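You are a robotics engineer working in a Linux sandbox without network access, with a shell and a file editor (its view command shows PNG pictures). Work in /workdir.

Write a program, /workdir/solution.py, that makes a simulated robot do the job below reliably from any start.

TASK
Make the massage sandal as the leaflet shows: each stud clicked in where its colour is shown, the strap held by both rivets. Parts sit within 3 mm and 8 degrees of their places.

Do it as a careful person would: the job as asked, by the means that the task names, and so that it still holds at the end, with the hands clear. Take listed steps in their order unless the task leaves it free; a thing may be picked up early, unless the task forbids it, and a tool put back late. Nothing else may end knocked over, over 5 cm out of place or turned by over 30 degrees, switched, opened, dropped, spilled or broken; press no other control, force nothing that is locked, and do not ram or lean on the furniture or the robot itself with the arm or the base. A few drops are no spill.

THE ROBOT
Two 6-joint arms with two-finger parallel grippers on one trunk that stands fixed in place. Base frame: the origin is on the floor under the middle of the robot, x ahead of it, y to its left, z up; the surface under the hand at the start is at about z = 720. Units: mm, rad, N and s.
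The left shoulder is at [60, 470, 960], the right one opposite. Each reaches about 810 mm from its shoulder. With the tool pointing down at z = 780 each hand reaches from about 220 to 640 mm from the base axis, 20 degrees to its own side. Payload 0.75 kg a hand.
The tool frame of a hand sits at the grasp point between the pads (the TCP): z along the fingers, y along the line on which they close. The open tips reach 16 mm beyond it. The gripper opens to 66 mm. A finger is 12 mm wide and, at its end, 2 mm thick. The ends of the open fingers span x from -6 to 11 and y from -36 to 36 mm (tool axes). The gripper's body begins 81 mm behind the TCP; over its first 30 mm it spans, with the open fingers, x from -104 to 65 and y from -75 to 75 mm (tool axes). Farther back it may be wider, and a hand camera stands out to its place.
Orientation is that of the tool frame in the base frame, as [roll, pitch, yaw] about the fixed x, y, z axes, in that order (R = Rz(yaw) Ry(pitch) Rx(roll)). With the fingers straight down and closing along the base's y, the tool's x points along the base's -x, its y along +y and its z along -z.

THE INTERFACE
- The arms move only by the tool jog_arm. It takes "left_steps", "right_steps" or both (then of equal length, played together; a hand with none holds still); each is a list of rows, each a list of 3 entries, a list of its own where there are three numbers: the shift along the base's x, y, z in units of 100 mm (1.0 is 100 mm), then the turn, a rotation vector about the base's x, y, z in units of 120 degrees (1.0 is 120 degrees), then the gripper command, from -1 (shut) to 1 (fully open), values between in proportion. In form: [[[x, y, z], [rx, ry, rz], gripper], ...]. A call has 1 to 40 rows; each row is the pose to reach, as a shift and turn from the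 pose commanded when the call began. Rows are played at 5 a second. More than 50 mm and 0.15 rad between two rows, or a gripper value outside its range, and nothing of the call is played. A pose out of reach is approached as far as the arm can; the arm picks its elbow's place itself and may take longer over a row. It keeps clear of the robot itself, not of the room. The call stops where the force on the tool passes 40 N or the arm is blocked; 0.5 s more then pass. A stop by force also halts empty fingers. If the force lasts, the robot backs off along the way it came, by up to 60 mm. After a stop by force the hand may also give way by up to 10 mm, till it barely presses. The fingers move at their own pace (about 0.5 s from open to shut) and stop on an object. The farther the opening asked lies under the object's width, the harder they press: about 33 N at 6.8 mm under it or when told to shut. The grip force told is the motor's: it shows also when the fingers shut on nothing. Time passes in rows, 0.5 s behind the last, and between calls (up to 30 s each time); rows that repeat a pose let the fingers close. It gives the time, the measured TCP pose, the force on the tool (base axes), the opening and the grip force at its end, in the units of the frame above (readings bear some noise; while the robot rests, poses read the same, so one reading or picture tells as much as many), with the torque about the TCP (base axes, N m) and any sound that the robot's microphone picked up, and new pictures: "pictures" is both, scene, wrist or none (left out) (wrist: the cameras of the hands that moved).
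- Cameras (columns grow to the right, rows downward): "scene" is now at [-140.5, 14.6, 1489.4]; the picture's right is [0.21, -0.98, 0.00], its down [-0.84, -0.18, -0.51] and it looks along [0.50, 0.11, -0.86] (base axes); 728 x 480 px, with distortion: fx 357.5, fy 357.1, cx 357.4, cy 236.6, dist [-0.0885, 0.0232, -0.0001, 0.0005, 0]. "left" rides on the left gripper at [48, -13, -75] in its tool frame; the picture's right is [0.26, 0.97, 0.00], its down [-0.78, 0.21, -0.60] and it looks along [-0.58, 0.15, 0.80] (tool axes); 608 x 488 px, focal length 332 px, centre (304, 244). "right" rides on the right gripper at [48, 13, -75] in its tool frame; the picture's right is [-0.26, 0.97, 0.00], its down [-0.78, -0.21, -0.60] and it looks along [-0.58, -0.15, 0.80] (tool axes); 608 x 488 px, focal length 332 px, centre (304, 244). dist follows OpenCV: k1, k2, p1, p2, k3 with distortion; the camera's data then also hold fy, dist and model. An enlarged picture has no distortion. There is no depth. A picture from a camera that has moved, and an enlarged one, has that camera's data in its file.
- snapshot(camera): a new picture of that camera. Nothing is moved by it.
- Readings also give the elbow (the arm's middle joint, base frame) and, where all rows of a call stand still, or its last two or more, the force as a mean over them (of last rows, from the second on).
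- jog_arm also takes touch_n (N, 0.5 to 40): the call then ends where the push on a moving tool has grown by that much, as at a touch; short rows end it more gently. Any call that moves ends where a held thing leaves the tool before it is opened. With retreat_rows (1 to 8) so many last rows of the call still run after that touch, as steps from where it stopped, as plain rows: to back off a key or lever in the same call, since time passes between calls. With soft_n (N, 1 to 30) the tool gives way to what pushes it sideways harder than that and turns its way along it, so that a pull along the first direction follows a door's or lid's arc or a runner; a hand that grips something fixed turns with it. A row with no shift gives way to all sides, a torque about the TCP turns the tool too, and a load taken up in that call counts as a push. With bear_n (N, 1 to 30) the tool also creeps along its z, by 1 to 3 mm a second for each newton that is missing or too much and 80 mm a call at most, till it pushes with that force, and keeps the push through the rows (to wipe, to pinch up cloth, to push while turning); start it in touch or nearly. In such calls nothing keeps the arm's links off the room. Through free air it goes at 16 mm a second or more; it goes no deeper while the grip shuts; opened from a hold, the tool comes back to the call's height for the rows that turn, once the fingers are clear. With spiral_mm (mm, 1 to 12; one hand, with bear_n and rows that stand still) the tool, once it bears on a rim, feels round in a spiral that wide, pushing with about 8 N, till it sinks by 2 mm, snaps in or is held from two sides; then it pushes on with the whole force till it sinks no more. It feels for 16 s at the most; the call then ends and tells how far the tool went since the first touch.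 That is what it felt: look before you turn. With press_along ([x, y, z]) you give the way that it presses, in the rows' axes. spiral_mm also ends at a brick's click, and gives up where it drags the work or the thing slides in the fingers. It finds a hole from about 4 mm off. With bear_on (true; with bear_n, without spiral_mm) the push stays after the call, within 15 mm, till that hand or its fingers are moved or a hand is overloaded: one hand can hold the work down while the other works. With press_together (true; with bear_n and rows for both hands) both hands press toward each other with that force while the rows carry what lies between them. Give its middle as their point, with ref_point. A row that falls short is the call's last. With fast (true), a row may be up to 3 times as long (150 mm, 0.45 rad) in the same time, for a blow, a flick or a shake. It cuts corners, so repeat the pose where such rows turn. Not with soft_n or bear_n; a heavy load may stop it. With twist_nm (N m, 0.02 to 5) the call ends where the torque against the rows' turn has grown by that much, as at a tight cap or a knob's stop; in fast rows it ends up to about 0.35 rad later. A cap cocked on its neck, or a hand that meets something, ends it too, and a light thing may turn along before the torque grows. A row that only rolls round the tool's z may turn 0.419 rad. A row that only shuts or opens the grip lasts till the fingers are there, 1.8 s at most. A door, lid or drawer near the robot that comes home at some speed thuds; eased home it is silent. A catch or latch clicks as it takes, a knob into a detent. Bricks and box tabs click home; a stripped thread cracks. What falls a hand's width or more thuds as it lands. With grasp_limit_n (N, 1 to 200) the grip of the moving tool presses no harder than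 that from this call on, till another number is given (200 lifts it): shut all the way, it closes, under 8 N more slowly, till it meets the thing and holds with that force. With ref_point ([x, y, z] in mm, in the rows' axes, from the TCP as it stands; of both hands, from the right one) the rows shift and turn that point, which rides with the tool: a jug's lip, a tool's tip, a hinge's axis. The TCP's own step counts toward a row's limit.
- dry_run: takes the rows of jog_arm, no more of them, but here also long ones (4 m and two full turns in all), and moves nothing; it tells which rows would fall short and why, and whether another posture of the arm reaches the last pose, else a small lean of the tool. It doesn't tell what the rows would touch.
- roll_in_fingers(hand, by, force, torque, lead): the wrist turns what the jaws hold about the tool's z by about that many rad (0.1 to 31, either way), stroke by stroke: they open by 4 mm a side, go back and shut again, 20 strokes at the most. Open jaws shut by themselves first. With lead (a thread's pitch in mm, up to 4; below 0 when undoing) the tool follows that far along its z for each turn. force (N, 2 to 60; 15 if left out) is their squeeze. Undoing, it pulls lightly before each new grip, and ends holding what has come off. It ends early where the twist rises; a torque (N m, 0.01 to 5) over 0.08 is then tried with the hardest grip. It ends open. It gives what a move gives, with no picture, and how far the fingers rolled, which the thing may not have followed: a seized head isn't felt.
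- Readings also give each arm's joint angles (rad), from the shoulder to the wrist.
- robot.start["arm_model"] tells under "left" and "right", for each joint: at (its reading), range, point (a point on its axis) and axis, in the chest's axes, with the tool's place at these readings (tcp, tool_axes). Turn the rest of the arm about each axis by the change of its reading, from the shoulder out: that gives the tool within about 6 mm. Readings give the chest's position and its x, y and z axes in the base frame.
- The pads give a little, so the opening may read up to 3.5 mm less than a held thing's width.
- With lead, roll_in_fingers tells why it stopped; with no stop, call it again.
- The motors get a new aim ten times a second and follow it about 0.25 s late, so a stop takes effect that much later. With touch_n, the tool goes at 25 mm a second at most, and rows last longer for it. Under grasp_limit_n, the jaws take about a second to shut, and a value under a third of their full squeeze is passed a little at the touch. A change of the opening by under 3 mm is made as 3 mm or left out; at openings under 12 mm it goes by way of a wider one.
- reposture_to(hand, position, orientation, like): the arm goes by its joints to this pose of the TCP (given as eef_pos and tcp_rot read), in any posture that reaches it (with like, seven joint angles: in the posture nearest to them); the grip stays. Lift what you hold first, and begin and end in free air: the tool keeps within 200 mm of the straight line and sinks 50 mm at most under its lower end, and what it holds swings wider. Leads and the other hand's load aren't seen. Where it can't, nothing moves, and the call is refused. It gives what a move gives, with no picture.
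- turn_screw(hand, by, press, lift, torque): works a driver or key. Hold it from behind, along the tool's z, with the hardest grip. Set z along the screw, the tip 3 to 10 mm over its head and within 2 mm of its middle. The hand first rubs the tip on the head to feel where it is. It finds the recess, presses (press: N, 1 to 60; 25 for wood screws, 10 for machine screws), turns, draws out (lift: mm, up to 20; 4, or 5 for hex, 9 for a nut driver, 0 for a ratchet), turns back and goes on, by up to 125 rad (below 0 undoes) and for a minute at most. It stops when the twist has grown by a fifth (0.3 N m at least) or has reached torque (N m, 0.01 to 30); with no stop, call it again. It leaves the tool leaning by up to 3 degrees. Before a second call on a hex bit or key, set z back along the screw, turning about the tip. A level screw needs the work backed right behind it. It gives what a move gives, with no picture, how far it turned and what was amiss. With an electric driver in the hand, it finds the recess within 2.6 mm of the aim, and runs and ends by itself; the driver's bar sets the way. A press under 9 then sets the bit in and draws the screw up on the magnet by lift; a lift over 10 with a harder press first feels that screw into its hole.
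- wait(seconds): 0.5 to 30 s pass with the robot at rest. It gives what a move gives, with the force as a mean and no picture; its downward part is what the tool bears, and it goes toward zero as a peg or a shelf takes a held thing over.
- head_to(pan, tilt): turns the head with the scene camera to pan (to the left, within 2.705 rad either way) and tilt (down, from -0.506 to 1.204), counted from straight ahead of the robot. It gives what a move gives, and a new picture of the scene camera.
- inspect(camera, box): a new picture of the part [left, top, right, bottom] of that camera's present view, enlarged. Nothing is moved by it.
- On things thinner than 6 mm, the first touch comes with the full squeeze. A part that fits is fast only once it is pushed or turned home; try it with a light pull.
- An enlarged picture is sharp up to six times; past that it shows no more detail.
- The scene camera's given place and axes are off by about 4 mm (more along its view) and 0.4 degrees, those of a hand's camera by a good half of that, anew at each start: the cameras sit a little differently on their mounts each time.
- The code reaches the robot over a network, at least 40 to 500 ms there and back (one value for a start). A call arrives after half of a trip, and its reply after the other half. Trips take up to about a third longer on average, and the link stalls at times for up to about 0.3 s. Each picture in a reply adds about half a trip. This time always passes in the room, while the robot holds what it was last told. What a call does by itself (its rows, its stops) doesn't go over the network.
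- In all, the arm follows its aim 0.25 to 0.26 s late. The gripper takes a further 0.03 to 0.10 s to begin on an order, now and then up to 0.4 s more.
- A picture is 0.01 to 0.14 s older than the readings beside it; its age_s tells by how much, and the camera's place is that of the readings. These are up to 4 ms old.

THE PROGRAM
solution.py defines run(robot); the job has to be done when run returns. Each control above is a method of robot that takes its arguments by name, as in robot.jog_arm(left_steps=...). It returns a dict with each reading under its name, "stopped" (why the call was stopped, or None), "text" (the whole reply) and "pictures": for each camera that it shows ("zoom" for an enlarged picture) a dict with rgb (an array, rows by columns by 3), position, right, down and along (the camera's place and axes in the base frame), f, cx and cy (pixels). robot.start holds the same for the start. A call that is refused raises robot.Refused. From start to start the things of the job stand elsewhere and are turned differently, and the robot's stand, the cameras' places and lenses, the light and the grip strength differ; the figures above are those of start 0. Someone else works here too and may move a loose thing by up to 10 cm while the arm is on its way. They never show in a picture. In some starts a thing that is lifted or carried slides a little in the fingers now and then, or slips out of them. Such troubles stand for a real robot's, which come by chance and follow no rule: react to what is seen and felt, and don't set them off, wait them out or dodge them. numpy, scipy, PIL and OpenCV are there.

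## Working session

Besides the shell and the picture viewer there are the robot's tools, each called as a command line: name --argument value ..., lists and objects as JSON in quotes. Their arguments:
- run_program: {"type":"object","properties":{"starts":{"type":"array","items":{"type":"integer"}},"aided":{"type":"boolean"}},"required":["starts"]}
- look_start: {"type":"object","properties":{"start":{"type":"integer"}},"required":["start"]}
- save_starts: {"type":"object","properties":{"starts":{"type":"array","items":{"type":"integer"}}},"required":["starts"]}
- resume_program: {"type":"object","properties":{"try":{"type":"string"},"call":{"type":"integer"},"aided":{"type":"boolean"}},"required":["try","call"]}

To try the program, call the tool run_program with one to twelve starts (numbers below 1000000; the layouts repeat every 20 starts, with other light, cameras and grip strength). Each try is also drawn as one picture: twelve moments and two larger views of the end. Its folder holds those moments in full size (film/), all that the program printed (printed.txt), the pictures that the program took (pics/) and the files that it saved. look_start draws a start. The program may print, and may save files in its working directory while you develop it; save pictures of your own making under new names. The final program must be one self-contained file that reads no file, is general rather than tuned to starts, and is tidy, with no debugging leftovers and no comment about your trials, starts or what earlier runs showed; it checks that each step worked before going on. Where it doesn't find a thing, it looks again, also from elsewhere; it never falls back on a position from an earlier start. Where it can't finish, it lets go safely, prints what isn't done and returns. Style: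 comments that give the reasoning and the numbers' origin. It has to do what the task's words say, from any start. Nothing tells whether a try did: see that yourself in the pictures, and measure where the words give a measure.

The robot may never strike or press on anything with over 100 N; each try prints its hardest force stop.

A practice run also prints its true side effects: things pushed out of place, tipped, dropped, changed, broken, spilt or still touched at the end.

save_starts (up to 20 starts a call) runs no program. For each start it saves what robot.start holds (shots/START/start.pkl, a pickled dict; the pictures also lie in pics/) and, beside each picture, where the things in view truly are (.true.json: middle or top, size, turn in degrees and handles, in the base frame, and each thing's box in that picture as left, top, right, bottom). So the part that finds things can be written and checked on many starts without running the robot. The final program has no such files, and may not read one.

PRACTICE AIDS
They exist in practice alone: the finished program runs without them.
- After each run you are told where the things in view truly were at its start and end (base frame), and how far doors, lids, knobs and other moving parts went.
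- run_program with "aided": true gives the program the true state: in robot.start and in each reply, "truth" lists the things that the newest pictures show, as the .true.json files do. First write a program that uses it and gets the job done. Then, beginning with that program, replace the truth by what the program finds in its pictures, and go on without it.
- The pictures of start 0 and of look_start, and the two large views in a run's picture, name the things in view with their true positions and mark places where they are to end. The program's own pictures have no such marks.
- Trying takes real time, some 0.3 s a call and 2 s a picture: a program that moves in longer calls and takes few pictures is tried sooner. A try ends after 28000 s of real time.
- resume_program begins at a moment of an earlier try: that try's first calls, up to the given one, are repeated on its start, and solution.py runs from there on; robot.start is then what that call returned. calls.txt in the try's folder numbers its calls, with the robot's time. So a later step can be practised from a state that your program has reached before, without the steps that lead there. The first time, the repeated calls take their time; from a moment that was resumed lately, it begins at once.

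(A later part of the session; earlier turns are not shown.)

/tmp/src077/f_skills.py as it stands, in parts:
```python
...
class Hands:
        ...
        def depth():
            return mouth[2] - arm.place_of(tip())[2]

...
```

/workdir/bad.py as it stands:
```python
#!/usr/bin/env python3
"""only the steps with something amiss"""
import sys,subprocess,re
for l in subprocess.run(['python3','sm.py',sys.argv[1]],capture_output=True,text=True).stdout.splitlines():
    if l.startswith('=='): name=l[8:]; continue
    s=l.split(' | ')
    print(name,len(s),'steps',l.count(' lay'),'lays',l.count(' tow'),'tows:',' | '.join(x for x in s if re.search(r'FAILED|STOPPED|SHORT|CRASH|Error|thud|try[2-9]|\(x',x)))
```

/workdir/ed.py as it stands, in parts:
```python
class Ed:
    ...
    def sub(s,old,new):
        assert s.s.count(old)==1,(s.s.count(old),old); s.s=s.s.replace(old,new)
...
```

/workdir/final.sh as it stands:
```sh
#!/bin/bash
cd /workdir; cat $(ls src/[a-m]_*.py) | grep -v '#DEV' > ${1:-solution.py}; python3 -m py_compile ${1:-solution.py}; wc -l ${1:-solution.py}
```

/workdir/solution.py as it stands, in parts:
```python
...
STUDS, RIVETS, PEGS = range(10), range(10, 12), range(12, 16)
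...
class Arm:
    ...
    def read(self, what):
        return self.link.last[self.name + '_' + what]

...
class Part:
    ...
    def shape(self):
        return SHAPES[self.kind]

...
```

run_program --starts '[5033,6000,6001,6002,6003,6004,6005,6006,6007,6008,6009,6010]' --aided true

```text
start 5033: the program ran to its end; ended at 2084 s after 990 calls; force stops 0; side effects: none; picture: runs/077_start5033/film.png
truly, at the start (base frame, mm): wooden sandal sole middle [552.0, -169.0, 742.0], turned 51.0 degrees; black sandal strap middle [353.0, -90.0, 763.0], turned -101.0 degrees; large red massage stud middle [420.0, 10.0, 747.0], turned -90.0 degrees; medium yellow massage stud middle [316.0, 82.0, 738.0], turned -73.0 degrees; small blue massage stud middle [420.0, -410.0, 746.0], turned -90.0 degrees; large red massage stud middle [525.0, -396.0, 741.0], turned 47.0 degrees; medium yellow massage stud middle [523.0, 19.0, 738.0], turned -5.0 degrees; small blue massage stud middle [350.0, -21.0, 736.0], turned -43.0 degrees; medium yellow massage stud middle [493.0, -500.0, 738.0], turned 46.0 degrees; large red massage stud middle [493.0, 94.0, 741.0], turned 0.0 degrees; medium yellow massage stud middle [440.0, -493.0, 738.0], turned -32.0 degrees; small blue massage stud middle [454.0, 106.0, 736.0], turned 42.0 degrees; brass rivet middle [394.0, -379.0, 736.0], turned 27.0 degrees; brass rivet middle [322.0, -501.0, 736.0], turned -18.0 degrees; grey work board middle [410.0, -200.0, 732.0], turned -90.0 degrees
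truly, at the end (base frame, mm): wooden sandal sole middle [402.0, -113.0, 742.0], turned -11.0 degrees; black sandal strap middle [425.0, -120.0, 780.0], turned -10.0 degrees; large red massage stud middle [362.0, -90.0, 756.0], turned -27.0 degrees; medium yellow massage stud middle [357.0, -126.0, 756.0], turned -62.0 degrees; small blue massage stud middle [321.0, -118.0, 755.0], turned -109.0 degrees; large red massage stud middle [293.0, -93.0, 756.0], turned 112.0 degrees; medium yellow massage stud middle [328.0, -81.0, 756.0], turned 133.0 degrees; small blue massage stud middle [515.0, -128.0, 755.0], turned -180.0 degrees; large red massage stud middle [487.0, -105.0, 756.0], turned -73.0 degrees; medium yellow massage stud middle [438.0, -122.0, 756.0], turned -167.0 degrees; small blue massage stud middle [399.0, -116.0, 755.0], turned -77.0 degrees; brass rivet middle [404.0, -76.0, 756.0], turned 160.0 degrees; brass rivet middle [390.0, -153.0, 756.0], turned 136.0 degrees
Done: ten studs and both rivets have clicked in.

start 6000: the program ran to its end; ended at 1690 s after 940 calls; force stops 0; side effects: none; picture: runs/077_start6000/film.png
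truly, at the start (base frame, mm): wooden sandal sole middle [501.0, 1.0, 742.0], turned -9.0 degrees; black sandal strap middle [410.0, 233.0, 763.0], turned -158.0 degrees; large red massage stud middle [504.0, 251.0, 741.0], turned -87.0 degrees; medium yellow massage stud middle [391.0, 359.0, 738.0], turned -119.0 degrees; small blue massage stud middle [470.0, -110.0, 746.0], turned -90.0 degrees; large red massage stud middle [520.0, -110.0, 747.0], turned -90.0 degrees; medium yellow massage stud middle [623.0, 327.0, 730.0], turned -3.0 degrees; small blue massage stud middle [420.0, 310.0, 746.0], turned -90.0 degrees; medium yellow massage stud middle [579.0, -147.0, 738.0], turned -137.0 degrees; large red massage stud middle [638.0, 398.0, 731.0], turned 86.0 degrees; medium yellow massage stud middle [470.0, -160.0, 746.0], turned -90.0 degrees; small blue massage stud middle [470.0, 360.0, 746.0], turned -90.0 degrees; brass rivet middle [361.0, -122.0, 736.0], turned 69.0 degrees; brass rivet middle [380.0, -173.0, 736.0], turned 88.0 degrees; grey work board middle [460.0, 100.0, 732.0], turned -90.0 degrees; cream brush cup middle [660.0, -270.0, 768.0], turned -90.0 degrees
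truly, at the end (base frame, mm): wooden sandal sole middle [378.0, 69.0, 742.0], turned -80.0 degrees; black sandal strap middle [381.0, 44.0, 780.0], turned -80.0 degrees; large red massage stud middle [386.0, 115.0, 756.0], turned 119.0 degrees; medium yellow massage stud middle [382.0, 32.0, 756.0], turned 164.0 degrees; small blue massage stud middle [374.0, 71.0, 755.0], turned -45.0 degrees; large red massage stud middle [416.0, -9.0, 756.0], turned -117.0 degrees; medium yellow massage stud middle [382.0, 149.0, 756.0], turned -60.0 degrees; small blue massage stud middle [403.0, -42.0, 755.0], turned 172.0 degrees; medium yellow massage stud middle [350.0, 106.0, 756.0], turned -120.0 degrees; large red massage stud middle [359.0, 177.0, 756.0], turned 179.0 degrees; medium yellow massage stud middle [374.0, -14.0, 756.0], turned -161.0 degrees; small blue massage stud middle [346.0, 143.0, 755.0], turned -126.0 degrees; brass rivet middle [337.0, 66.0, 756.0], turned 64.0 degrees; brass rivet middle [414.0, 79.0, 756.0], turned 60.0 degrees
Done: ten studs and both rivets have clicked in.

start 6001: the program ran to its end; ended at 2030 s after 1074 calls; force stops 1, the hardest at 44 N; side effects: none; picture: runs/077_start6001/film.png
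truly, at the start (base frame, mm): wooden sandal sole middle [472.0, 0.0, 742.0], turned -90.0 degrees; black sandal strap middle [339.0, 54.0, 763.0], turned -18.0 degrees; large red massage stud middle [420.0, 210.0, 747.0], turned -90.0 degrees; medium yellow massage stud middle [370.0, 260.0, 746.0], turned -90.0 degrees; small blue massage stud middle [420.0, -210.0, 746.0], turned -90.0 degrees; large red massage stud middle [540.0, -210.0, 740.0], turned 88.0 degrees; medium yellow massage stud middle [537.0, 178.0, 738.0], turned -80.0 degrees; small blue massage stud middle [384.0, 155.0, 736.0], turned 49.0 degrees; medium yellow massage stud middle [517.0, -245.0, 738.0], turned -35.0 degrees; large red massage stud middle [488.0, 319.0, 741.0], turned 81.0 degrees; medium yellow massage stud middle [434.0, -305.0, 738.0], turned 5.0 degrees; small blue massage stud middle [420.0, 260.0, 746.0], turned -90.0 degrees; brass rivet middle [335.0, -180.0, 736.0], turned 5.0 degrees; brass rivet middle [310.0, -242.0, 736.0], turned 19.0 degrees; grey work board middle [410.0, 0.0, 732.0], turned -90.0 degrees; pale blue toothbrush middle [715.0, 291.0, 727.0], turned 95.0 degrees
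truly, at the end (base frame, mm): wooden sandal sole middle [353.0, 18.0, 742.0], turned -133.0 degrees; black sandal strap middle [335.0, 1.0, 780.0], turned -133.0 degrees; large red massage stud middle [394.0, 39.0, 756.0], turned -136.0 degrees; medium yellow massage stud middle [419.0, 63.0, 756.0], turned -121.0 degrees; small blue massage stud middle [280.0, -70.0, 755.0], turned 167.0 degrees; large red massage stud middle [314.0, -59.0, 756.0], turned 60.0 degrees; medium yellow massage stud middle [365.0, 62.0, 756.0], turned 64.0 degrees; small blue massage stud middle [352.0, 22.0, 755.0], turned 77.0 degrees; medium yellow massage stud middle [285.0, -29.0, 756.0], turned -42.0 degrees; large red massage stud middle [427.0, 99.0, 756.0], turned 41.0 degrees; medium yellow massage stud middle [326.0, -8.0, 756.0], turned -27.0 degrees; small blue massage stud middle [392.0, 88.0, 755.0], turned -118.0 degrees; brass rivet middle [325.0, 49.0, 756.0], turned 14.0 degrees; brass rivet middle [383.0, -4.0, 756.0], turned 78.0 degrees
Done: ten studs and both rivets have clicked in.

start 6002: the program ran to its end; ended at 1649 s after 950 calls; force stops 0; side effects: none; picture: runs/077_start6002/film.png
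truly, at the start (base frame, mm): wooden sandal sole middle [471.0, 10.0, 742.0], turned -91.0 degrees; black sandal strap middle [308.0, 48.0, 763.0], turned -58.0 degrees; large red massage stud middle [397.0, 186.0, 741.0], turned -123.0 degrees; medium yellow massage stud middle [336.0, 274.0, 738.0], turned -139.0 degrees; small blue massage stud middle [415.0, -199.0, 746.0], turned -91.0 degrees; large red massage stud middle [508.0, -199.0, 741.0], turned 17.0 degrees; medium yellow massage stud middle [472.0, 220.0, 746.0], turned -91.0 degrees; small blue massage stud middle [322.0, 181.0, 736.0], turned 172.0 degrees; medium yellow massage stud middle [563.0, -219.0, 730.0], turned 25.0 degrees; large red massage stud middle [538.0, 252.0, 741.0], turned -135.0 degrees; medium yellow massage stud middle [404.0, -288.0, 738.0], turned -125.0 degrees; small blue massage stud middle [435.0, 317.0, 736.0], turned -63.0 degrees; brass rivet middle [365.0, -198.0, 743.0], turned -91.0 degrees; brass rivet middle [334.0, -216.0, 736.0], turned 134.0 degrees; grey work board middle [409.0, 11.0, 732.0], turned -91.0 degrees; pale blue toothbrush middle [715.0, 291.0, 727.0], turned 95.0 degrees
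truly, at the end (base frame, mm): wooden sandal sole middle [337.0, -30.0, 742.0], turned -74.0 degrees; black sandal strap middle [342.0, -54.0, 780.0], turned -74.0 degrees; large red massage stud middle [341.0, 16.0, 756.0], turned 36.0 degrees; medium yellow massage stud middle [346.0, -66.0, 756.0], turned 59.0 degrees; small blue massage stud middle [374.0, -138.0, 755.0], turned -82.0 degrees; large red massage stud middle [383.0, -103.0, 756.0], turned 147.0 degrees; medium yellow massage stud middle [334.0, 50.0, 756.0], turned 177.0 degrees; small blue massage stud middle [334.0, -29.0, 755.0], turned 88.0 degrees; medium yellow massage stud middle [342.0, -112.0, 756.0], turned 160.0 degrees; large red massage stud middle [307.0, 76.0, 756.0], turned -167.0 degrees; medium yellow massage stud middle [306.0, 4.0, 756.0], turned -42.0 degrees; small blue massage stud middle [298.0, 40.0, 755.0], turned 103.0 degrees; brass rivet middle [297.0, -37.0, 756.0], turned 76.0 degrees; brass rivet middle [372.0, -16.0, 756.0], turned 116.0 degrees; horsehair polish brush middle [600.0, -680.0, 738.0], turned -78.0 degrees
Did not work: the fingers do not get round a yellow part
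Done: ten studs and both rivets have clicked in.

start 6003: the program ran to its end; ended at 1912 s after 995 calls; force stops 1, the hardest at 40 N; side effects: none; picture: runs/077_start6003/film.png
truly, at the start (base frame, mm): wooden sandal sole middle [539.0, -217.0, 742.0], turned -59.0 degrees; black sandal strap middle [311.0, -166.0, 763.0], turned 83.0 degrees; large red massage stud middle [395.0, -26.0, 741.0], turned 108.0 degrees; medium yellow massage stud middle [329.0, 35.0, 738.0], turned -56.0 degrees; small blue massage stud middle [420.0, -410.0, 746.0], turned -90.0 degrees; large red massage stud middle [470.0, -410.0, 747.0], turned -90.0 degrees; medium yellow massage stud middle [470.0, 10.0, 746.0], turned -90.0 degrees; small blue massage stud middle [297.0, -29.0, 736.0], turned 19.0 degrees; medium yellow massage stud middle [509.0, -469.0, 738.0], turned 0.0 degrees; large red massage stud middle [437.0, 189.0, 730.0], turned 61.0 degrees; medium yellow massage stud middle [420.0, -460.0, 746.0], turned -90.0 degrees; small blue massage stud middle [392.0, 107.0, 736.0], turned -88.0 degrees; brass rivet middle [311.0, -443.0, 736.0], turned -60.0 degrees; brass rivet middle [315.0, -477.0, 736.0], turned 53.0 degrees; grey work board middle [410.0, -200.0, 732.0], turned -90.0 degrees; cream brush cup middle [610.0, -570.0, 768.0], turned -90.0 degrees
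truly, at the end (base frame, mm): wooden sandal sole middle [345.0, -140.0, 742.0], turned -56.0 degrees; black sandal strap middle [357.0, -161.0, 780.0], turned -56.0 degrees; large red massage stud middle [334.0, -95.0, 756.0], turned 136.0 degrees; medium yellow massage stud middle [375.0, -217.0, 756.0], turned 75.0 degrees; small blue massage stud middle [341.0, -140.0, 755.0], turned -126.0 degrees; large red massage stud middle [411.0, -195.0, 756.0], turned -80.0 degrees; medium yellow massage stud middle [364.0, -172.0, 756.0], turned -46.0 degrees; small blue massage stud middle [413.0, -231.0, 755.0], turned -77.0 degrees; medium yellow massage stud middle [305.0, -117.0, 756.0], turned -45.0 degrees; large red massage stud middle [284.0, -48.0, 756.0], turned -42.0 degrees; medium yellow massage stud middle [317.0, -65.0, 756.0], turned 175.0 degrees; small blue massage stud middle [286.0, -85.0, 755.0], turned -75.0 degrees; brass rivet middle [374.0, -116.0, 756.0], turned 150.0 degrees; brass rivet middle [309.0, -159.0, 756.0], turned 132.0 degrees
Done: ten studs and both rivets have clicked in.

start 6004: the program ran to its end; ended at 2035 s after 1150 calls; force stops 0; side effects: none; picture: runs/077_start6004/film.png
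truly, at the start (base frame, mm): wooden sandal sole middle [458.0, -64.0, 742.0], turned -7.0 degrees; black sandal strap middle [362.0, 80.0, 763.0], turned 51.0 degrees; large red massage stud middle [435.0, 217.0, 741.0], turned -10.0 degrees; medium yellow massage stud middle [346.0, 359.0, 738.0], turned 49.0 degrees; small blue massage stud middle [420.0, -160.0, 746.0], turned -90.0 degrees; large red massage stud middle [539.0, -185.0, 741.0], turned 83.0 degrees; medium yellow massage stud middle [500.0, 232.0, 738.0], turned 6.0 degrees; small blue massage stud middle [329.0, 271.0, 736.0], turned 29.0 degrees; medium yellow massage stud middle [536.0, -242.0, 738.0], turned -96.0 degrees; large red massage stud middle [503.0, 348.0, 741.0], turned -32.0 degrees; medium yellow massage stud middle [447.0, -245.0, 738.0], turned 84.0 degrees; small blue massage stud middle [448.0, 366.0, 736.0], turned 30.0 degrees; brass rivet middle [370.0, -160.0, 743.0], turned -90.0 degrees; brass rivet middle [396.0, -262.0, 736.0], turned 14.0 degrees; grey work board middle [410.0, 50.0, 732.0], turned -90.0 degrees
truly, at the end (base frame, mm): wooden sandal sole middle [394.0, -75.0, 742.0], turned 3.0 degrees; black sandal strap middle [419.0, -76.0, 780.0], turned 3.0 degrees; large red massage stud middle [284.0, -80.0, 756.0], turned 28.0 degrees; medium yellow massage stud middle [431.0, -75.0, 756.0], turned -179.0 degrees; small blue massage stud middle [508.0, -64.0, 755.0], turned -104.0 degrees; large red massage stud middle [476.0, -47.0, 756.0], turned 7.0 degrees; medium yellow massage stud middle [315.0, -60.0, 756.0], turned 105.0 degrees; small blue massage stud middle [392.0, -78.0, 755.0], turned 151.0 degrees; medium yellow massage stud middle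 [354.0, -98.0, 756.0], turned -89.0 degrees; large red massage stud middle [351.0, -61.0, 756.0], turned -128.0 degrees; medium yellow massage stud middle [476.0, -89.0, 756.0], turned -73.0 degrees; small blue massage stud middle [317.0, -97.0, 755.0], turned -87.0 degrees; brass rivet middle [389.0, -38.0, 756.0], turned 165.0 degrees; brass rivet middle [392.0, -116.0, 756.0], turned -179.0 degrees; horsehair polish brush middle [600.0, -630.0, 738.0], turned -78.0 degrees
Did not work: the fingers do not get round a blue part
Done: ten studs and both rivets have clicked in.

start 6005: the program ran to its end; ended at 2058 s after 1078 calls; force stops 0; side effects: none; picture: runs/077_start6005/film.png
truly, at the start (base frame, mm): wooden sandal sole middle [596.0, -133.0, 742.0], turned 69.0 degrees; black sandal strap middle [392.0, -39.0, 763.0], turned -19.0 degrees; large red massage stud middle [472.0, 100.0, 747.0], turned -91.0 degrees; medium yellow massage stud middle [362.0, 169.0, 738.0], turned -58.0 degrees; small blue massage stud middle [468.0, -320.0, 746.0], turned -91.0 degrees; large red massage stud middle [588.0, -321.0, 740.0], turned 89.0 degrees; medium yellow massage stud middle [528.0, 66.0, 738.0], turned 10.0 degrees; small blue massage stud middle [359.0, 132.0, 736.0], turned -90.0 degrees; medium yellow massage stud middle [507.0, -397.0, 737.0], turned -20.0 degrees; large red massage stud middle [549.0, 193.0, 741.0], turned 79.0 degrees; medium yellow massage stud middle [454.0, -409.0, 738.0], turned -19.0 degrees; small blue massage stud middle [478.0, 197.0, 736.0], turned 51.0 degrees; brass rivet middle [357.0, -322.0, 736.0], turned -74.0 degrees; brass rivet middle [363.0, -390.0, 736.0], turned -70.0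 degrees; grey work board middle [460.0, -110.0, 732.0], turned -91.0 degrees
truly, at the end (base frame, mm): wooden sandal sole middle [367.0, -98.0, 742.0], turned 71.0 degrees; black sandal strap middle [377.0, -75.0, 780.0], turned 71.0 degrees; large red massage stud middle [371.0, -11.0, 756.0], turned -148.0 degrees; medium yellow massage stud middle [324.0, -165.0, 756.0], turned -1.0 degrees; small blue massage stud middle [359.0, -178.0, 755.0], turned -157.0 degrees; large red massage stud middle [337.0, -133.0, 756.0], turned 61.0 degrees; medium yellow massage stud middle [381.0, -63.0, 756.0], turned 28.0 degrees; small blue massage stud middle [398.0, 12.0, 755.0], turned 87.0 degrees; medium yellow massage stud middle [373.0, -143.0, 756.0], turned -135.0 degrees; large red massage stud middle [330.0, -202.0, 756.0], turned -83.0 degrees; medium yellow massage stud middle [410.0, -27.0, 756.0], turned -108.0 degrees; small blue massage stud middle [369.0, -101.0, 755.0], turned 87.0 degrees; brass rivet middle [330.0, -89.0, 756.0], turned -107.0 degrees; brass rivet middle [404.0, -115.0, 756.0], turned 117.0 degrees
Did not work: it slipped out of the right hand
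Did not work: it slipped out of the right hand
Done: ten studs and both rivets have clicked in.

start 6006: the program ran to its end; ended at 2204 s after 1168 calls; force stops 0; side effects: none; picture: runs/077_start6006/film.png
truly, at the start (base frame, mm): wooden sandal sole middle [581.0, -55.0, 742.0], turned -49.0 degrees; black sandal strap middle [340.0, -20.0, 763.0], turned -20.0 degrees; large red massage stud middle [476.0, 116.0, 741.0], turned -103.0 degrees; medium yellow massage stud middle [395.0, 252.0, 738.0], turned -125.0 degrees; small blue massage stud middle [470.0, -260.0, 746.0], turned -90.0 degrees; large red massage stud middle [565.0, -263.0, 741.0], turned -169.0 degrees; medium yellow massage stud middle [574.0, 125.0, 738.0], turned -131.0 degrees; small blue massage stud middle [365.0, 132.0, 736.0], turned -57.0 degrees; medium yellow massage stud middle [545.0, -351.0, 738.0], turned 31.0 degrees; large red massage stud middle [578.0, 187.0, 741.0], turned -81.0 degrees; medium yellow massage stud middle [470.0, -310.0, 746.0], turned -90.0 degrees; small blue massage stud middle [470.0, 210.0, 746.0], turned -90.0 degrees; brass rivet middle [420.0, -260.0, 743.0], turned -90.0 degrees; brass rivet middle [358.0, -352.0, 736.0], turned 0.0 degrees; grey work board middle [460.0, -50.0, 732.0], turned -90.0 degrees
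truly, at the end (base frame, mm): wooden sandal sole middle [385.0, -59.0, 742.0], turned -65.0 degrees; black sandal strap middle [394.0, -82.0, 780.0], turned -65.0 degrees; large red massage stud middle [339.0, 41.0, 756.0], turned -30.0 degrees; medium yellow massage stud middle [369.0, 20.0, 756.0], turned 45.0 degrees; small blue massage stud middle [439.0, -159.0, 755.0], turned -91.0 degrees; large red massage stud middle [442.0, -124.0, 756.0], turned -141.0 degrees; medium yellow massage stud middle [399.0, -93.0, 756.0], turned 102.0 degrees; small blue massage stud middle [382.0, -58.0, 755.0], turned 165.0 degrees; medium yellow massage stud middle [403.0, -140.0, 756.0], turned -166.0 degrees; large red massage stud middle [382.0, -13.0, 756.0], turned -101.0 degrees; medium yellow massage stud middle [349.0, -30.0, 756.0], turned 175.0 degrees; small blue massage stud middle [335.0, 4.0, 755.0], turned -129.0 degrees; brass rivet middle [346.0, -72.0, 756.0], turned 102.0 degrees; brass rivet middle [417.0, -39.0, 756.0], turned 166.0 degrees
Done: ten studs and both rivets have clicked in.

start 6007: the program ran to its end; ended at 1906 s after 1063 calls; force stops 0; side effects: none; picture: runs/077_start6007/film.png
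truly, at the start (base frame, mm): wooden sandal sole middle [541.0, -145.0, 742.0], turned -131.0 degrees; black sandal strap middle [321.0, -125.0, 763.0], turned -143.0 degrees; large red massage stud middle [417.0, 40.0, 740.0], turned 0.0 degrees; medium yellow massage stud middle [340.0, 168.0, 738.0], turned -114.0 degrees; small blue massage stud middle [420.0, -310.0, 746.0], turned -90.0 degrees; large red massage stud middle [517.0, -311.0, 741.0], turned 73.0 degrees; medium yellow massage stud middle [513.0, 135.0, 738.0], turned -65.0 degrees; small blue massage stud middle [377.0, 20.0, 736.0], turned -60.0 degrees; medium yellow massage stud middle [464.0, -396.0, 738.0], turned -86.0 degrees; large red massage stud middle [519.0, 182.0, 741.0], turned -91.0 degrees; medium yellow massage stud middle [420.0, -360.0, 746.0], turned -90.0 degrees; small blue massage stud middle [420.0, 160.0, 746.0], turned -90.0 degrees; brass rivet middle [311.0, -326.0, 736.0], turned -56.0 degrees; brass rivet middle [391.0, -399.0, 736.0], turned -8.0 degrees; grey work board middle [410.0, -100.0, 732.0], turned -90.0 degrees; cream brush cup middle [610.0, -470.0, 768.0], turned -90.0 degrees
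truly, at the end (base frame, mm): wooden sandal sole middle [395.0, -79.0, 742.0], turned 163.0 degrees; black sandal strap middle [372.0, -70.0, 780.0], turned 163.0 degrees; large red massage stud middle [501.0, -111.0, 756.0], turned 30.0 degrees; medium yellow massage stud middle [361.0, -66.0, 756.0], turned 59.0 degrees; small blue massage stud middle [476.0, -84.0, 755.0], turned 135.0 degrees; large red massage stud middle [309.0, -78.0, 756.0], turned 71.0 degrees; medium yellow massage stud middle [323.0, -38.0, 756.0], turned 90.0 degrees; small blue massage stud middle [285.0, -51.0, 755.0], turned 77.0 degrees; medium yellow massage stud middle [465.0, -119.0, 756.0], turned -72.0 degrees; large red massage stud middle [432.0, -107.0, 756.0], turned -178.0 degrees; medium yellow massage stud middle [441.0, -71.0, 756.0], turned -37.0 degrees; small blue massage stud middle [398.0, -77.0, 755.0], turned -155.0 degrees; brass rivet middle [411.0, -41.0, 756.0], turned -80.0 degrees; brass rivet middle [389.0, -115.0, 756.0], turned -40.0 degrees
Did not work: a red part is not where it was
Done: ten studs and both rivets have clicked in.

start 6008: the program ran to its end; ended at 2135 s after 895 calls; force stops 0; side effects: none; picture: runs/077_start6008/film.png
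truly, at the start (base frame, mm): wooden sandal sole middle [522.0, -50.0, 742.0], turned -90.0 degrees; black sandal strap middle [400.0, -64.0, 763.0], turned -178.0 degrees; large red massage stud middle [493.0, 123.0, 741.0], turned -145.0 degrees; medium yellow massage stud middle [335.0, 192.0, 738.0], turned 60.0 degrees; small blue massage stud middle [470.0, -260.0, 746.0], turned -90.0 degrees; large red massage stud middle [572.0, -306.0, 741.0], turned 166.0 degrees; medium yellow massage stud middle [549.0, 154.0, 738.0], turned -62.0 degrees; small blue massage stud middle [385.0, 129.0, 736.0], turned -19.0 degrees; medium yellow massage stud middle [557.0, -349.0, 738.0], turned -47.0 degrees; large red massage stud middle [529.0, 260.0, 741.0], turned 2.0 degrees; medium yellow massage stud middle [495.0, -352.0, 738.0], turned -87.0 degrees; small blue massage stud middle [439.0, 269.0, 736.0], turned 31.0 degrees; brass rivet middle [420.0, -260.0, 743.0], turned -90.0 degrees; brass rivet middle [366.0, -352.0, 736.0], turned -34.0 degrees; grey work board middle [460.0, -50.0, 732.0], turned -90.0 degrees
truly, at the end (base frame, mm): wooden sandal sole middle [379.0, -53.0, 742.0], turned -103.0 degrees; black sandal strap middle [372.0, -76.0, 780.0], turned -103.0 degrees; large red massage stud middle [404.0, -14.0, 756.0], turned -109.0 degrees; medium yellow massage stud middle [344.0, -128.0, 756.0], turned -30.0 degrees; small blue massage stud middle [360.0, -166.0, 755.0], turned -164.0 degrees; large red massage stud middle [384.0, -139.0, 756.0], turned -61.0 degrees; medium yellow massage stud middle [413.0, 19.0, 756.0], turned -166.0 degrees; small blue massage stud middle [377.0, 27.0, 755.0], turned 88.0 degrees; medium yellow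 massage stud middle [367.0, -8.0, 756.0], turned -75.0 degrees; large red massage stud middle [402.0, 54.0, 756.0], turned -20.0 degrees; medium yellow massage stud middle [369.0, -89.0, 756.0], turned -91.0 degrees; small blue massage stud middle [376.0, -50.0, 755.0], turned 132.0 degrees; brass rivet middle [339.0, -40.0, 756.0], turned 76.0 degrees; brass rivet middle [416.0, -57.0, 756.0], turned 72.0 degrees
Did not work: it is not where it was
Done: ten studs and both rivets have clicked in.

start 6009: the program ran to its end; ended at 2203 s after 1077 calls; force stops 0; side effects: none; picture: runs/077_start6009/film.png
truly, at the start (base frame, mm): wooden sandal sole middle [535.0, -190.0, 742.0], turned -174.0 degrees; black sandal strap middle [383.0, -41.0, 763.0], turned 27.0 degrees; large red massage stud middle [477.0, 108.0, 747.0], turned -90.0 degrees; medium yellow massage stud middle [316.0, 130.0, 730.0], turned 180.0 degrees; small blue massage stud middle [474.0, -312.0, 746.0], turned -90.0 degrees; large red massage stud middle [551.0, -291.0, 741.0], turned 57.0 degrees; medium yellow massage stud middle [499.0, 67.0, 738.0], turned -107.0 degrees; small blue massage stud middle [459.0, 58.0, 736.0], turned -96.0 degrees; medium yellow massage stud middle [555.0, -352.0, 738.0], turned 65.0 degrees; large red massage stud middle [527.0, 157.0, 747.0], turned -90.0 degrees; medium yellow massage stud middle [477.0, -398.0, 738.0], turned 57.0 degrees; small blue massage stud middle [483.0, 190.0, 736.0], turned 37.0 degrees; brass rivet middle [375.0, -317.0, 736.0], turned 69.0 degrees; brass rivet middle [361.0, -376.0, 736.0], turned 64.0 degrees; grey work board middle [465.0, -102.0, 732.0], turned -90.0 degrees
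truly, at the end (base frame, mm): wooden sandal sole middle [372.0, -63.0, 742.0], turned -93.0 degrees; black sandal strap middle [369.0, -87.0, 780.0], turned -93.0 degrees; large red massage stud middle [378.0, 47.0, 756.0], turned -43.0 degrees; medium yellow massage stud middle [353.0, -21.0, 756.0], turned 150.0 degrees; small blue massage stud middle [369.0, -60.0, 755.0], turned -52.0 degrees; large red massage stud middle [392.0, -147.0, 756.0], turned 137.0 degrees; medium yellow massage stud middle [368.0, -99.0, 756.0], turned 32.0 degrees; small blue massage stud middle [357.0, 16.0, 755.0], turned -123.0 degrees; medium yellow massage stud middle [350.0, -143.0, 756.0], turned -74.0 degrees; large red massage stud middle [390.0, -20.0, 756.0], turned -152.0 degrees; medium yellow massage stud middle [394.0, 14.0, 756.0], turned -58.0 degrees; small blue massage stud middle [372.0, -177.0, 755.0], turned -90.0 degrees; brass rivet middle [331.0, -57.0, 756.0], turned 131.0 degrees; brass rivet middle [409.0, -60.0, 756.0], turned 105.0 degrees
Did not work: it is not where it was
Done: ten studs and both rivets have clicked in.

start 6010: the program ran to its end; ended at 1911 s after 892 calls; force stops 0; side effects: none; picture: runs/077_start6010/film.png
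truly, at the start (base frame, mm): wooden sandal sole middle [477.0, 29.0, 742.0], turned 88.0 degrees; black sandal strap middle [317.0, 126.0, 763.0], turned -85.0 degrees; large red massage stud middle [420.0, 260.0, 747.0], turned -90.0 degrees; medium yellow massage stud middle [287.0, 348.0, 738.0], turned -29.0 degrees; small blue massage stud middle [420.0, -160.0, 746.0], turned -90.0 degrees; large red massage stud middle [522.0, -183.0, 741.0], turned -48.0 degrees; medium yellow massage stud middle [467.0, 222.0, 738.0], turned -37.0 degrees; small blue massage stud middle [273.0, 253.0, 736.0], turned 89.0 degrees; medium yellow massage stud middle [532.0, -236.0, 738.0], turned -55.0 degrees; large red massage stud middle [472.0, 342.0, 741.0], turned 94.0 degrees; medium yellow massage stud middle [446.0, -257.0, 738.0], turned 0.0 degrees; small blue massage stud middle [420.0, 310.0, 746.0], turned -90.0 degrees; brass rivet middle [350.0, -133.0, 736.0], turned 81.0 degrees; brass rivet middle [386.0, -278.0, 726.0], turned -88.0 degrees; grey work board middle [410.0, 50.0, 732.0], turned -90.0 degrees; pale blue toothbrush middle [715.0, 341.0, 727.0], turned 95.0 degrees
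truly, at the end (base frame, mm): wooden sandal sole middle [390.0, -6.0, 742.0], turned 131.0 degrees; black sandal strap middle [375.0, 14.0, 780.0], turned 131.0 degrees; large red massage stud middle [318.0, 41.0, 756.0], turned -126.0 degrees; medium yellow massage stud middle [433.0, -23.0, 756.0], turned -179.0 degrees; small blue massage stud middle [456.0, -52.0, 755.0], turned 180.0 degrees; large red massage stud middle [462.0, -89.0, 756.0], turned -32.0 degrees; medium yellow massage stud middle [351.0, 67.0, 756.0], turned 75.0 degrees; large red massage stud middle [406.0, -49.0, 756.0], turned 43.0 degrees; medium yellow massage stud middle [428.0, -77.0, 756.0], turned 166.0 degrees; small blue massage stud middle [311.0, 76.0, 755.0], turned -143.0 degrees; brass rivet middle [424.0, 18.0, 756.0], turned -55.0 degrees; brass rivet middle [365.0, -33.0, 756.0], turned -61.0 degrees
Did not work: it is not where it was
Done: ten studs and both rivets have clicked in.
```

```bash
cd /workdir && python3 bad.py 077 | cut -c1-260 | head -40; grep -h -A3 "through" runs/077_start*/log.txt | grep "\[bear\|nudged" | awk '{print $1,$2}' | tr '\n' ' '; echo; grep -h CHECKED runs/077_start*/log.txt | tr -s ' ' | tr '\n' ';'; ls *.py | tr '\n' ' '
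```

```text
077_start5033 28 steps 11 lays 1 tows: 
077_start6000 25 steps 7 lays 3 tows: @827 l br(364,-118,736) a50 SET10 silent try2
077_start6001 28 steps 8 lays 1 tows: @152 l ye(369,258,745) a20 felt SET1 try2 | @269 STOPPED stopped in row 4 (left hand): the force on the tool passed its PRESSED 2 True 0 ([403.0, 81.0, 755.0], -121.0, 0) | @433 r ye(419,-151,738) a50 SET8 try2 | @677 r ye
077_start6002 23 steps 7 lays 1 tows: @136 l bl(435,310,736) a50 felt SET2 try2 | @293 r ye(409,-289,738) a50 FAILED the fingers do not get round a yellow part | @619 r ye(455,-107,738) a50 felt SET8 try2 | @715 r ye(450,-115,738) a50 felt SET4 try2
077_start6003 28 steps 9 lays 2 tows: @86 STOPPED stopped in row 7 (right hand): the force on the tool passed it PRESSED 5 True 0 ([535.0, -217.0, 755.0], -120.0, 0)
077_start6004 29 steps 7 lays 1 tows: @178 l ye(346,353,738) a50 SET6 try4 | @274 l bl(452,364,736) a-90 FAILED the fingers do not get round a blue part | @667 r ye(306,-205,738) a50 SET4 silent try2 | @811 r bl(388,96,736) a50 SET2 silent try3
077_start6005 30 steps 12 lays 2 tows: @326 l bl(354,82,736) a50 SET9 try2 | @619 r ye(506,-398,736) a44 lay STOPPED stopped in row 22 (right hand): the held thing left the tool;  FAILED it slipped out of the right hand | @966 r br(418,-209,736) a50 STOPPED st
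077_start6006 31 steps 16 lays 1 tows: @380 l bl(376,171,736) a50 SET5 try2
077_start6007 30 steps 10 lays 1 tows: @245 r ye(387,-217,738) a50 SET4 try2 | @405 r ye(395,-225,738) a50 SET1 try2 | @475 r re(421,37,740) a-120 FAILED a red part is not where it was
077_start6008 26 steps 9 lays 1 tows: @153 l ye(335,191,738) a80 FAILED it is not where it was
077_start6009 27 steps 9 lays 2 tows: @0 r re(559,-291,739) a20 FAILED it is not where it was | @472 r re(477,-251,740) a50 SET7 try2 | @641 r bl(475,19,736) a50 felt SET9 try2
077_start6010 24 steps 8 lays 1 tows: @349 l re(473,342,739) a20 FAILED it is not where it was | @425 l ye(329,184,738) a50 SET8 try2 | @700 r br(311,-181,736) a50 SET11 try2
[bear 12.1] [bear 12.2] [bear 5.1] [nudged 11.4] [bear 5.4] [nudged 12.0] [bear 11.4] [bear 10.7] [bear 3.6] [nudged 11.1] [bear 4.8] [nudged 12.0] [bear 11.6] [bear 12.0] [bear 11.3] [bear 3.7] [nudged 10.9] [bear 4.1] [nudged 11.1] [bear 12.0] [bear 3.3] [nudged 3.4] [bear 11.2] [bear 4.9] [nudged 12.1] [bear 11.0] [bear 12.2] [bear 2.9] [nudged 2.8] [bear 11.4] [bear 11.7] 
 CHECKED blue 8.37 0.56 0.06 -0.31; CHECKED yellow 8.43 1.58 0.02 -0.25; CHECKED blue 8.03 0.46 0.09 -0.11; CHECKED red 7.73 0.47 0.07 -0.15; CHECKED blue 9.14 1.16 0.06 -1.47; CHECKED blue 10.53 1.6 0.06 -0.87; CHECKED yellow 7.47 0.65 0.07 0.9; CHECKED yellow 8.44 1.93 0.06 1.91; CHECKED yellow 6.92 0.07 0.01 0.25; CHECKED blue 7.44 1.79 0.14 -0.57; CHECKED red 6.95 0.43 0.02 0.12; CHECKED yellow 7.6 0.54 0.05 -0.35; CHECKED blue 7.93 0.13 0.1 -0.83; CHECKED yellow 6.79 2.36 0.01 1.04; CHECKED yellow 6.85 2.69 0.03 0.98; CHECKED red 7.97 1.16 0.03 0.32; CHECKED blue 7.49 1.23 0.12 0.64; CHECKED blue 7.08 1.01 0.03 0.61; CHECKED blue 7.84 2.96 0.17 1.13; CHECKED yellow 7.18 1.26 0.04 0.64; CHECKED blue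 8.34 1.79 0.04 0.22; CHECKED blue 7.87 1.09 0.08 -0.32;bad.py depths.py dev.py ed.py feels.py holds.py lay.py lib.py m.py mk_strapset.py mont.py plot.py pm.py rv.py rv2.py sm.py solution.py t_a.py t_b.py t_b1.py t_b2.py t_band.py t_band2.py t_body.py t_c.py t_cast.py t_cast2.py t_cast3.py t_cast4.py t_ck.py t_cl.py t_d.py t_fing.py t_fr.py t_fr2.py t_fr3.py t_fr4.py t_fr5.py t_fr6.py t_fr7.py t_fr8.py t_fr9.py t_gap.py t_hold.py t_id.py t_id2.py t_id3.py t_kp.py t_late.py t_lays.py t_out.py t_plan.py t_plan2.py t_plan3.py t_plan4.py t_pnp.py t_prof.py t_riv.py t_s.py t_s1.py t_s10.py t_s11.py t_s12.py t_s2.py t_s3.py t_s4.py t_s5.py t_s6.py t_s7.py t_s8.py t_s9.py t_st.py t_st2.py t_st3.py t_strap.py t_w2.py t_wall.py t_world.py t_x.py 
```

```bash
cd /workdir && ./final.sh && head -40 solution.py && grep -n -i "dev\b\|truth\|log(\b\|dump(\|open(\|pickle\|trial\|start [0-9]\|earlier run\|TODO\|traceback" solution.py | grep -v "np.log" ; awk 'length>130' solution.py | wc -l; python3 - <<'EOF'
import ast,collections,builtins
src=open('/workdir/solution.py').read(); tree=ast.parse(src)
loads=collections.Counter(); 
for n in ast.walk(tree):
    if isinstance(n,ast.Name) and isinstance(n.ctx,ast.Load): loads[n.id]+=1
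    if isinstance(n,ast.Attribute) and isinstance(n.ctx,ast.Load): loads[n.attr]+=1
defs=set()
for n in ast.walk(tree):
    if isinstance(n,(ast.FunctionDef,ast.ClassDef)):
        defs.add(n.name)
        if not loads[n.name] and not n.name.startswith('__'): print('unused def',n.name)
    if isinstance(n,ast.Name) and isinstance(n.ctx,ast.Store): defs.add(n.id)
    if isinstance(n,ast.arg): defs.add(n.arg)
    if isinstance(n,ast.ExceptHandler) and n.name: defs.add(n.name)
    if isinstance(n,(ast.Import,ast.ImportFrom)):
        for a in n.names:
            nm=(a.asname or a.name).split('.')[0]; defs.add(nm)
            if not loads[nm]: print('unused import',nm)
    if isinstance(n,ast.Attribute) and isinstance(n.ctx,ast.Store) and not loads[n.attr]: print('unused attr',n.attr)
for n in ast.walk(tree):
    if isinstance(n,ast.Name) and isinstance(n.ctx,ast.Load) and n.id not in defs and not hasattr(builtins,n.id): print('undefined',n.id,n.lineno)
for f in ast.walk(tree):
    if isinstance(f,ast.FunctionDef):
        st={n.id for n in ast.walk(f) if isinstance(n,ast.Name) and isinstance(n.ctx,ast.Store)}|{a.arg for a in f.args.args}
        ld={n.id for n in ast.walk(f) if isinstance(n,ast.Name) and isinstance(n.ctx,ast.Load)}
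        if st-ld-{'_','self'}: print('unused local',f.name,st-ld-{'_','self'})
for n in tree.body:
    if isinstance(n,ast.Assign):
        for t in ast.walk(n):
            if isinstance(t,ast.Name) and isinstance(t.ctx,ast.Store) and not loads[t.id] and t.id!='_': print('unused global',t.id)
EOF
```

```text
2787 solution.py
"""Assembles the massage sandal of the leaflet: ten studs, the strap, two rivets."""
import collections
import functools
import itertools

import cv2
import numpy as np
from scipy.ndimage import map_coordinates
from scipy.optimize import lsq_linear
from scipy.spatial.transform import Rotation

# ---------------------------------------------------------------- geometry
UP = np.array([0.0, 0.0, 1.0])
DOWN = np.diag([-1.0, 1.0, -1.0])


def norm(v):
    return np.linalg.norm(v, axis=-1)


def unit(v):
    return np.asarray(v, float) / norm(v)


def turn(vector):
    return cv2.Rodrigues(np.asarray(vector, float))[0]


def turn_vector(matrix):
    return Rotation.from_matrix(matrix).as_rotvec()


def turn_onto(a, b):
    """The shortest turn that takes direction a to direction b."""
    axis = np.cross(a, b)
    return turn(axis * np.arctan2(norm(axis), a @ b) / (norm(axis) + 1e-12))


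def rz(a):
    c, s = np.cos(a), np.sin(a)
262:        With a = log(R/G) and b = log(B/G), grey is at (0, 0), wood on the line
2
unused def run
```

```bash
cd /workdir && grep -n "def set_in" -A95 solution.py | sed -n 36,96p
```

```text
2343-                world.filled.add(k)
2344-                raise Failed('a %s part stands in that hole after all' % arm.kind)
2345-            return arm.carried(close)
2346-
2347-        self.come_over_sole(arm, world.seat(k), mouth - upright() @ tip(), upright(), planner)
2348-        for attempt in range(6):
2349-            arm.bring(tip(), mouth + UP * 13, upright(), 3, pace=15)
2350-            sight(13)
2351-            arm.line(mouth + UP * 7.5 - upright() @ tip(), upright(), pace=8)
2352-            arm.ease(tip(), mouth + UP * 4)
2353-            sight(4)
2354-            for height in (2, 1.5, 1):
2355-                arm.ease(tip(), mouth + UP * height)
2356-                if off() < 0.4:
2357-                    break
2358-            arm.ease(tip(), mouth - UP * 2)
2359-            # Bearing down, the hand drifts outward by a millimetre. So a rivet is eased through its lug as well.
2360-            for deep in (FOOT - 1, FOOT + 2.5) if k in RIVETS and depth() > 0.2 else ():
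2361-                arm.ease(tip(), mouth - UP * deep)
2362-            arm.bear(3, 1.6)
2363-            if k in RIVETS and 2.5 < depth() < 0.6 * shape.stem:
2364-                arm.ease(tip(), mouth + unit((arm.shoulder - mouth) * (1, 1, 0)) - UP * (depth() + 1.5))
2365-                arm.bear(3, 1.6)
2366-            if depth() < 2.5:
2367-                # A tip that rests beside the hole is level with it, which tells how far off along the view it is.
2368-                view, seen = sight(0), arm.place_of(tip())
2369-                slide = view.on_level(view.project(seen), mouth[2]) - seen
2370-                if depth() < 1.2 and norm(slide) < 5:
2371-                    arm.set_held((arm.held()[0] + slide, arm.held()[1]))
2372-                # The tip's chamfer finds the hole from 1.2 mm off. Dragged from farther, a part may swing.
2373-                if off() > 1.2 + 0.7 * attempt:
2374-                    continue
2375-            # The last third of a stem may go in only under pressure. Feeling round may
2376-            # wrench a rivet's long stem in the fingers, so that is first set down anew.
2377-            feeling = depth() < 0.6 * shape.stem and (k in STUDS or attempt > 1)
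2378-            if feeling:
2379-                arm.feel(3 if depth() < 2.5 else 1.5)
2380-            # The hand also sinks if the part gives way in the fingers, or the sole under it.
2381-            if (feeling or world.rocks(k)) and self.link.clicks == clicks:
2382-                check_hold()
2383-                self.sight_sole(arm, world.seat(k), False)
2384-            if depth() > 0.6 * shape.stem or self.link.clicks > clicks:
2385-                break
2386-        else:
2387-            raise Failed('the %s part does not go into its hole' % arm.kind)
2388-        arm.kind = None         # from here on it stays in the sole
2389-        world.filled.add(k)
2390-        self.doubted.discard(k)
2391-        self.silent[k] = 0
2392-        if self.link.clicks == clicks:
2393-            arm.press(26)       # the head slides in the fingers at about 22 N, which reads as 26
2394-        arm.let_go(3)
2395-        arm.rise(45)
2396-        if self.link.clicks > clicks:
2397-            world.clicked.add(k)
2398-
2399-    def stands(self, arm, view, k):
2400-        """Whether a head shows upright over hole k. Pressed on, a part that has toppled could shoot off."""
2401-        world, shape = self.world, SHAPES[KINDS[k]]
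2402-        centre = world.on_sole(world.seat(k) + UP * 2)
2403-        pose, shown, good = trace([view], shape.pieces[:1], (centre, DOWN), centre, (0.7, 0.7, 2, 0.03, 0.03, 1e-3),
```

```bash
cd /workdir && cat > /tmp/e2.py <<'EOF'
from ed import Ed
with Ed('src/f_skills.py') as e:
    e.sub('''            if k in RIVETS and 2.5 < depth() < 0.6 * shape.stem:
''','''            if k in RIVETS and 2.5 < depth() < 0.6 * shape.stem:
                # It is through the lug but rests on the rim of the sole's hole, so the drift is undone.
''')
EOF
PYTHONPATH=. python3 /tmp/e2.py && ./final.sh && cp solution.py /tmp/final078.py
```

```text
2788 solution.py
```

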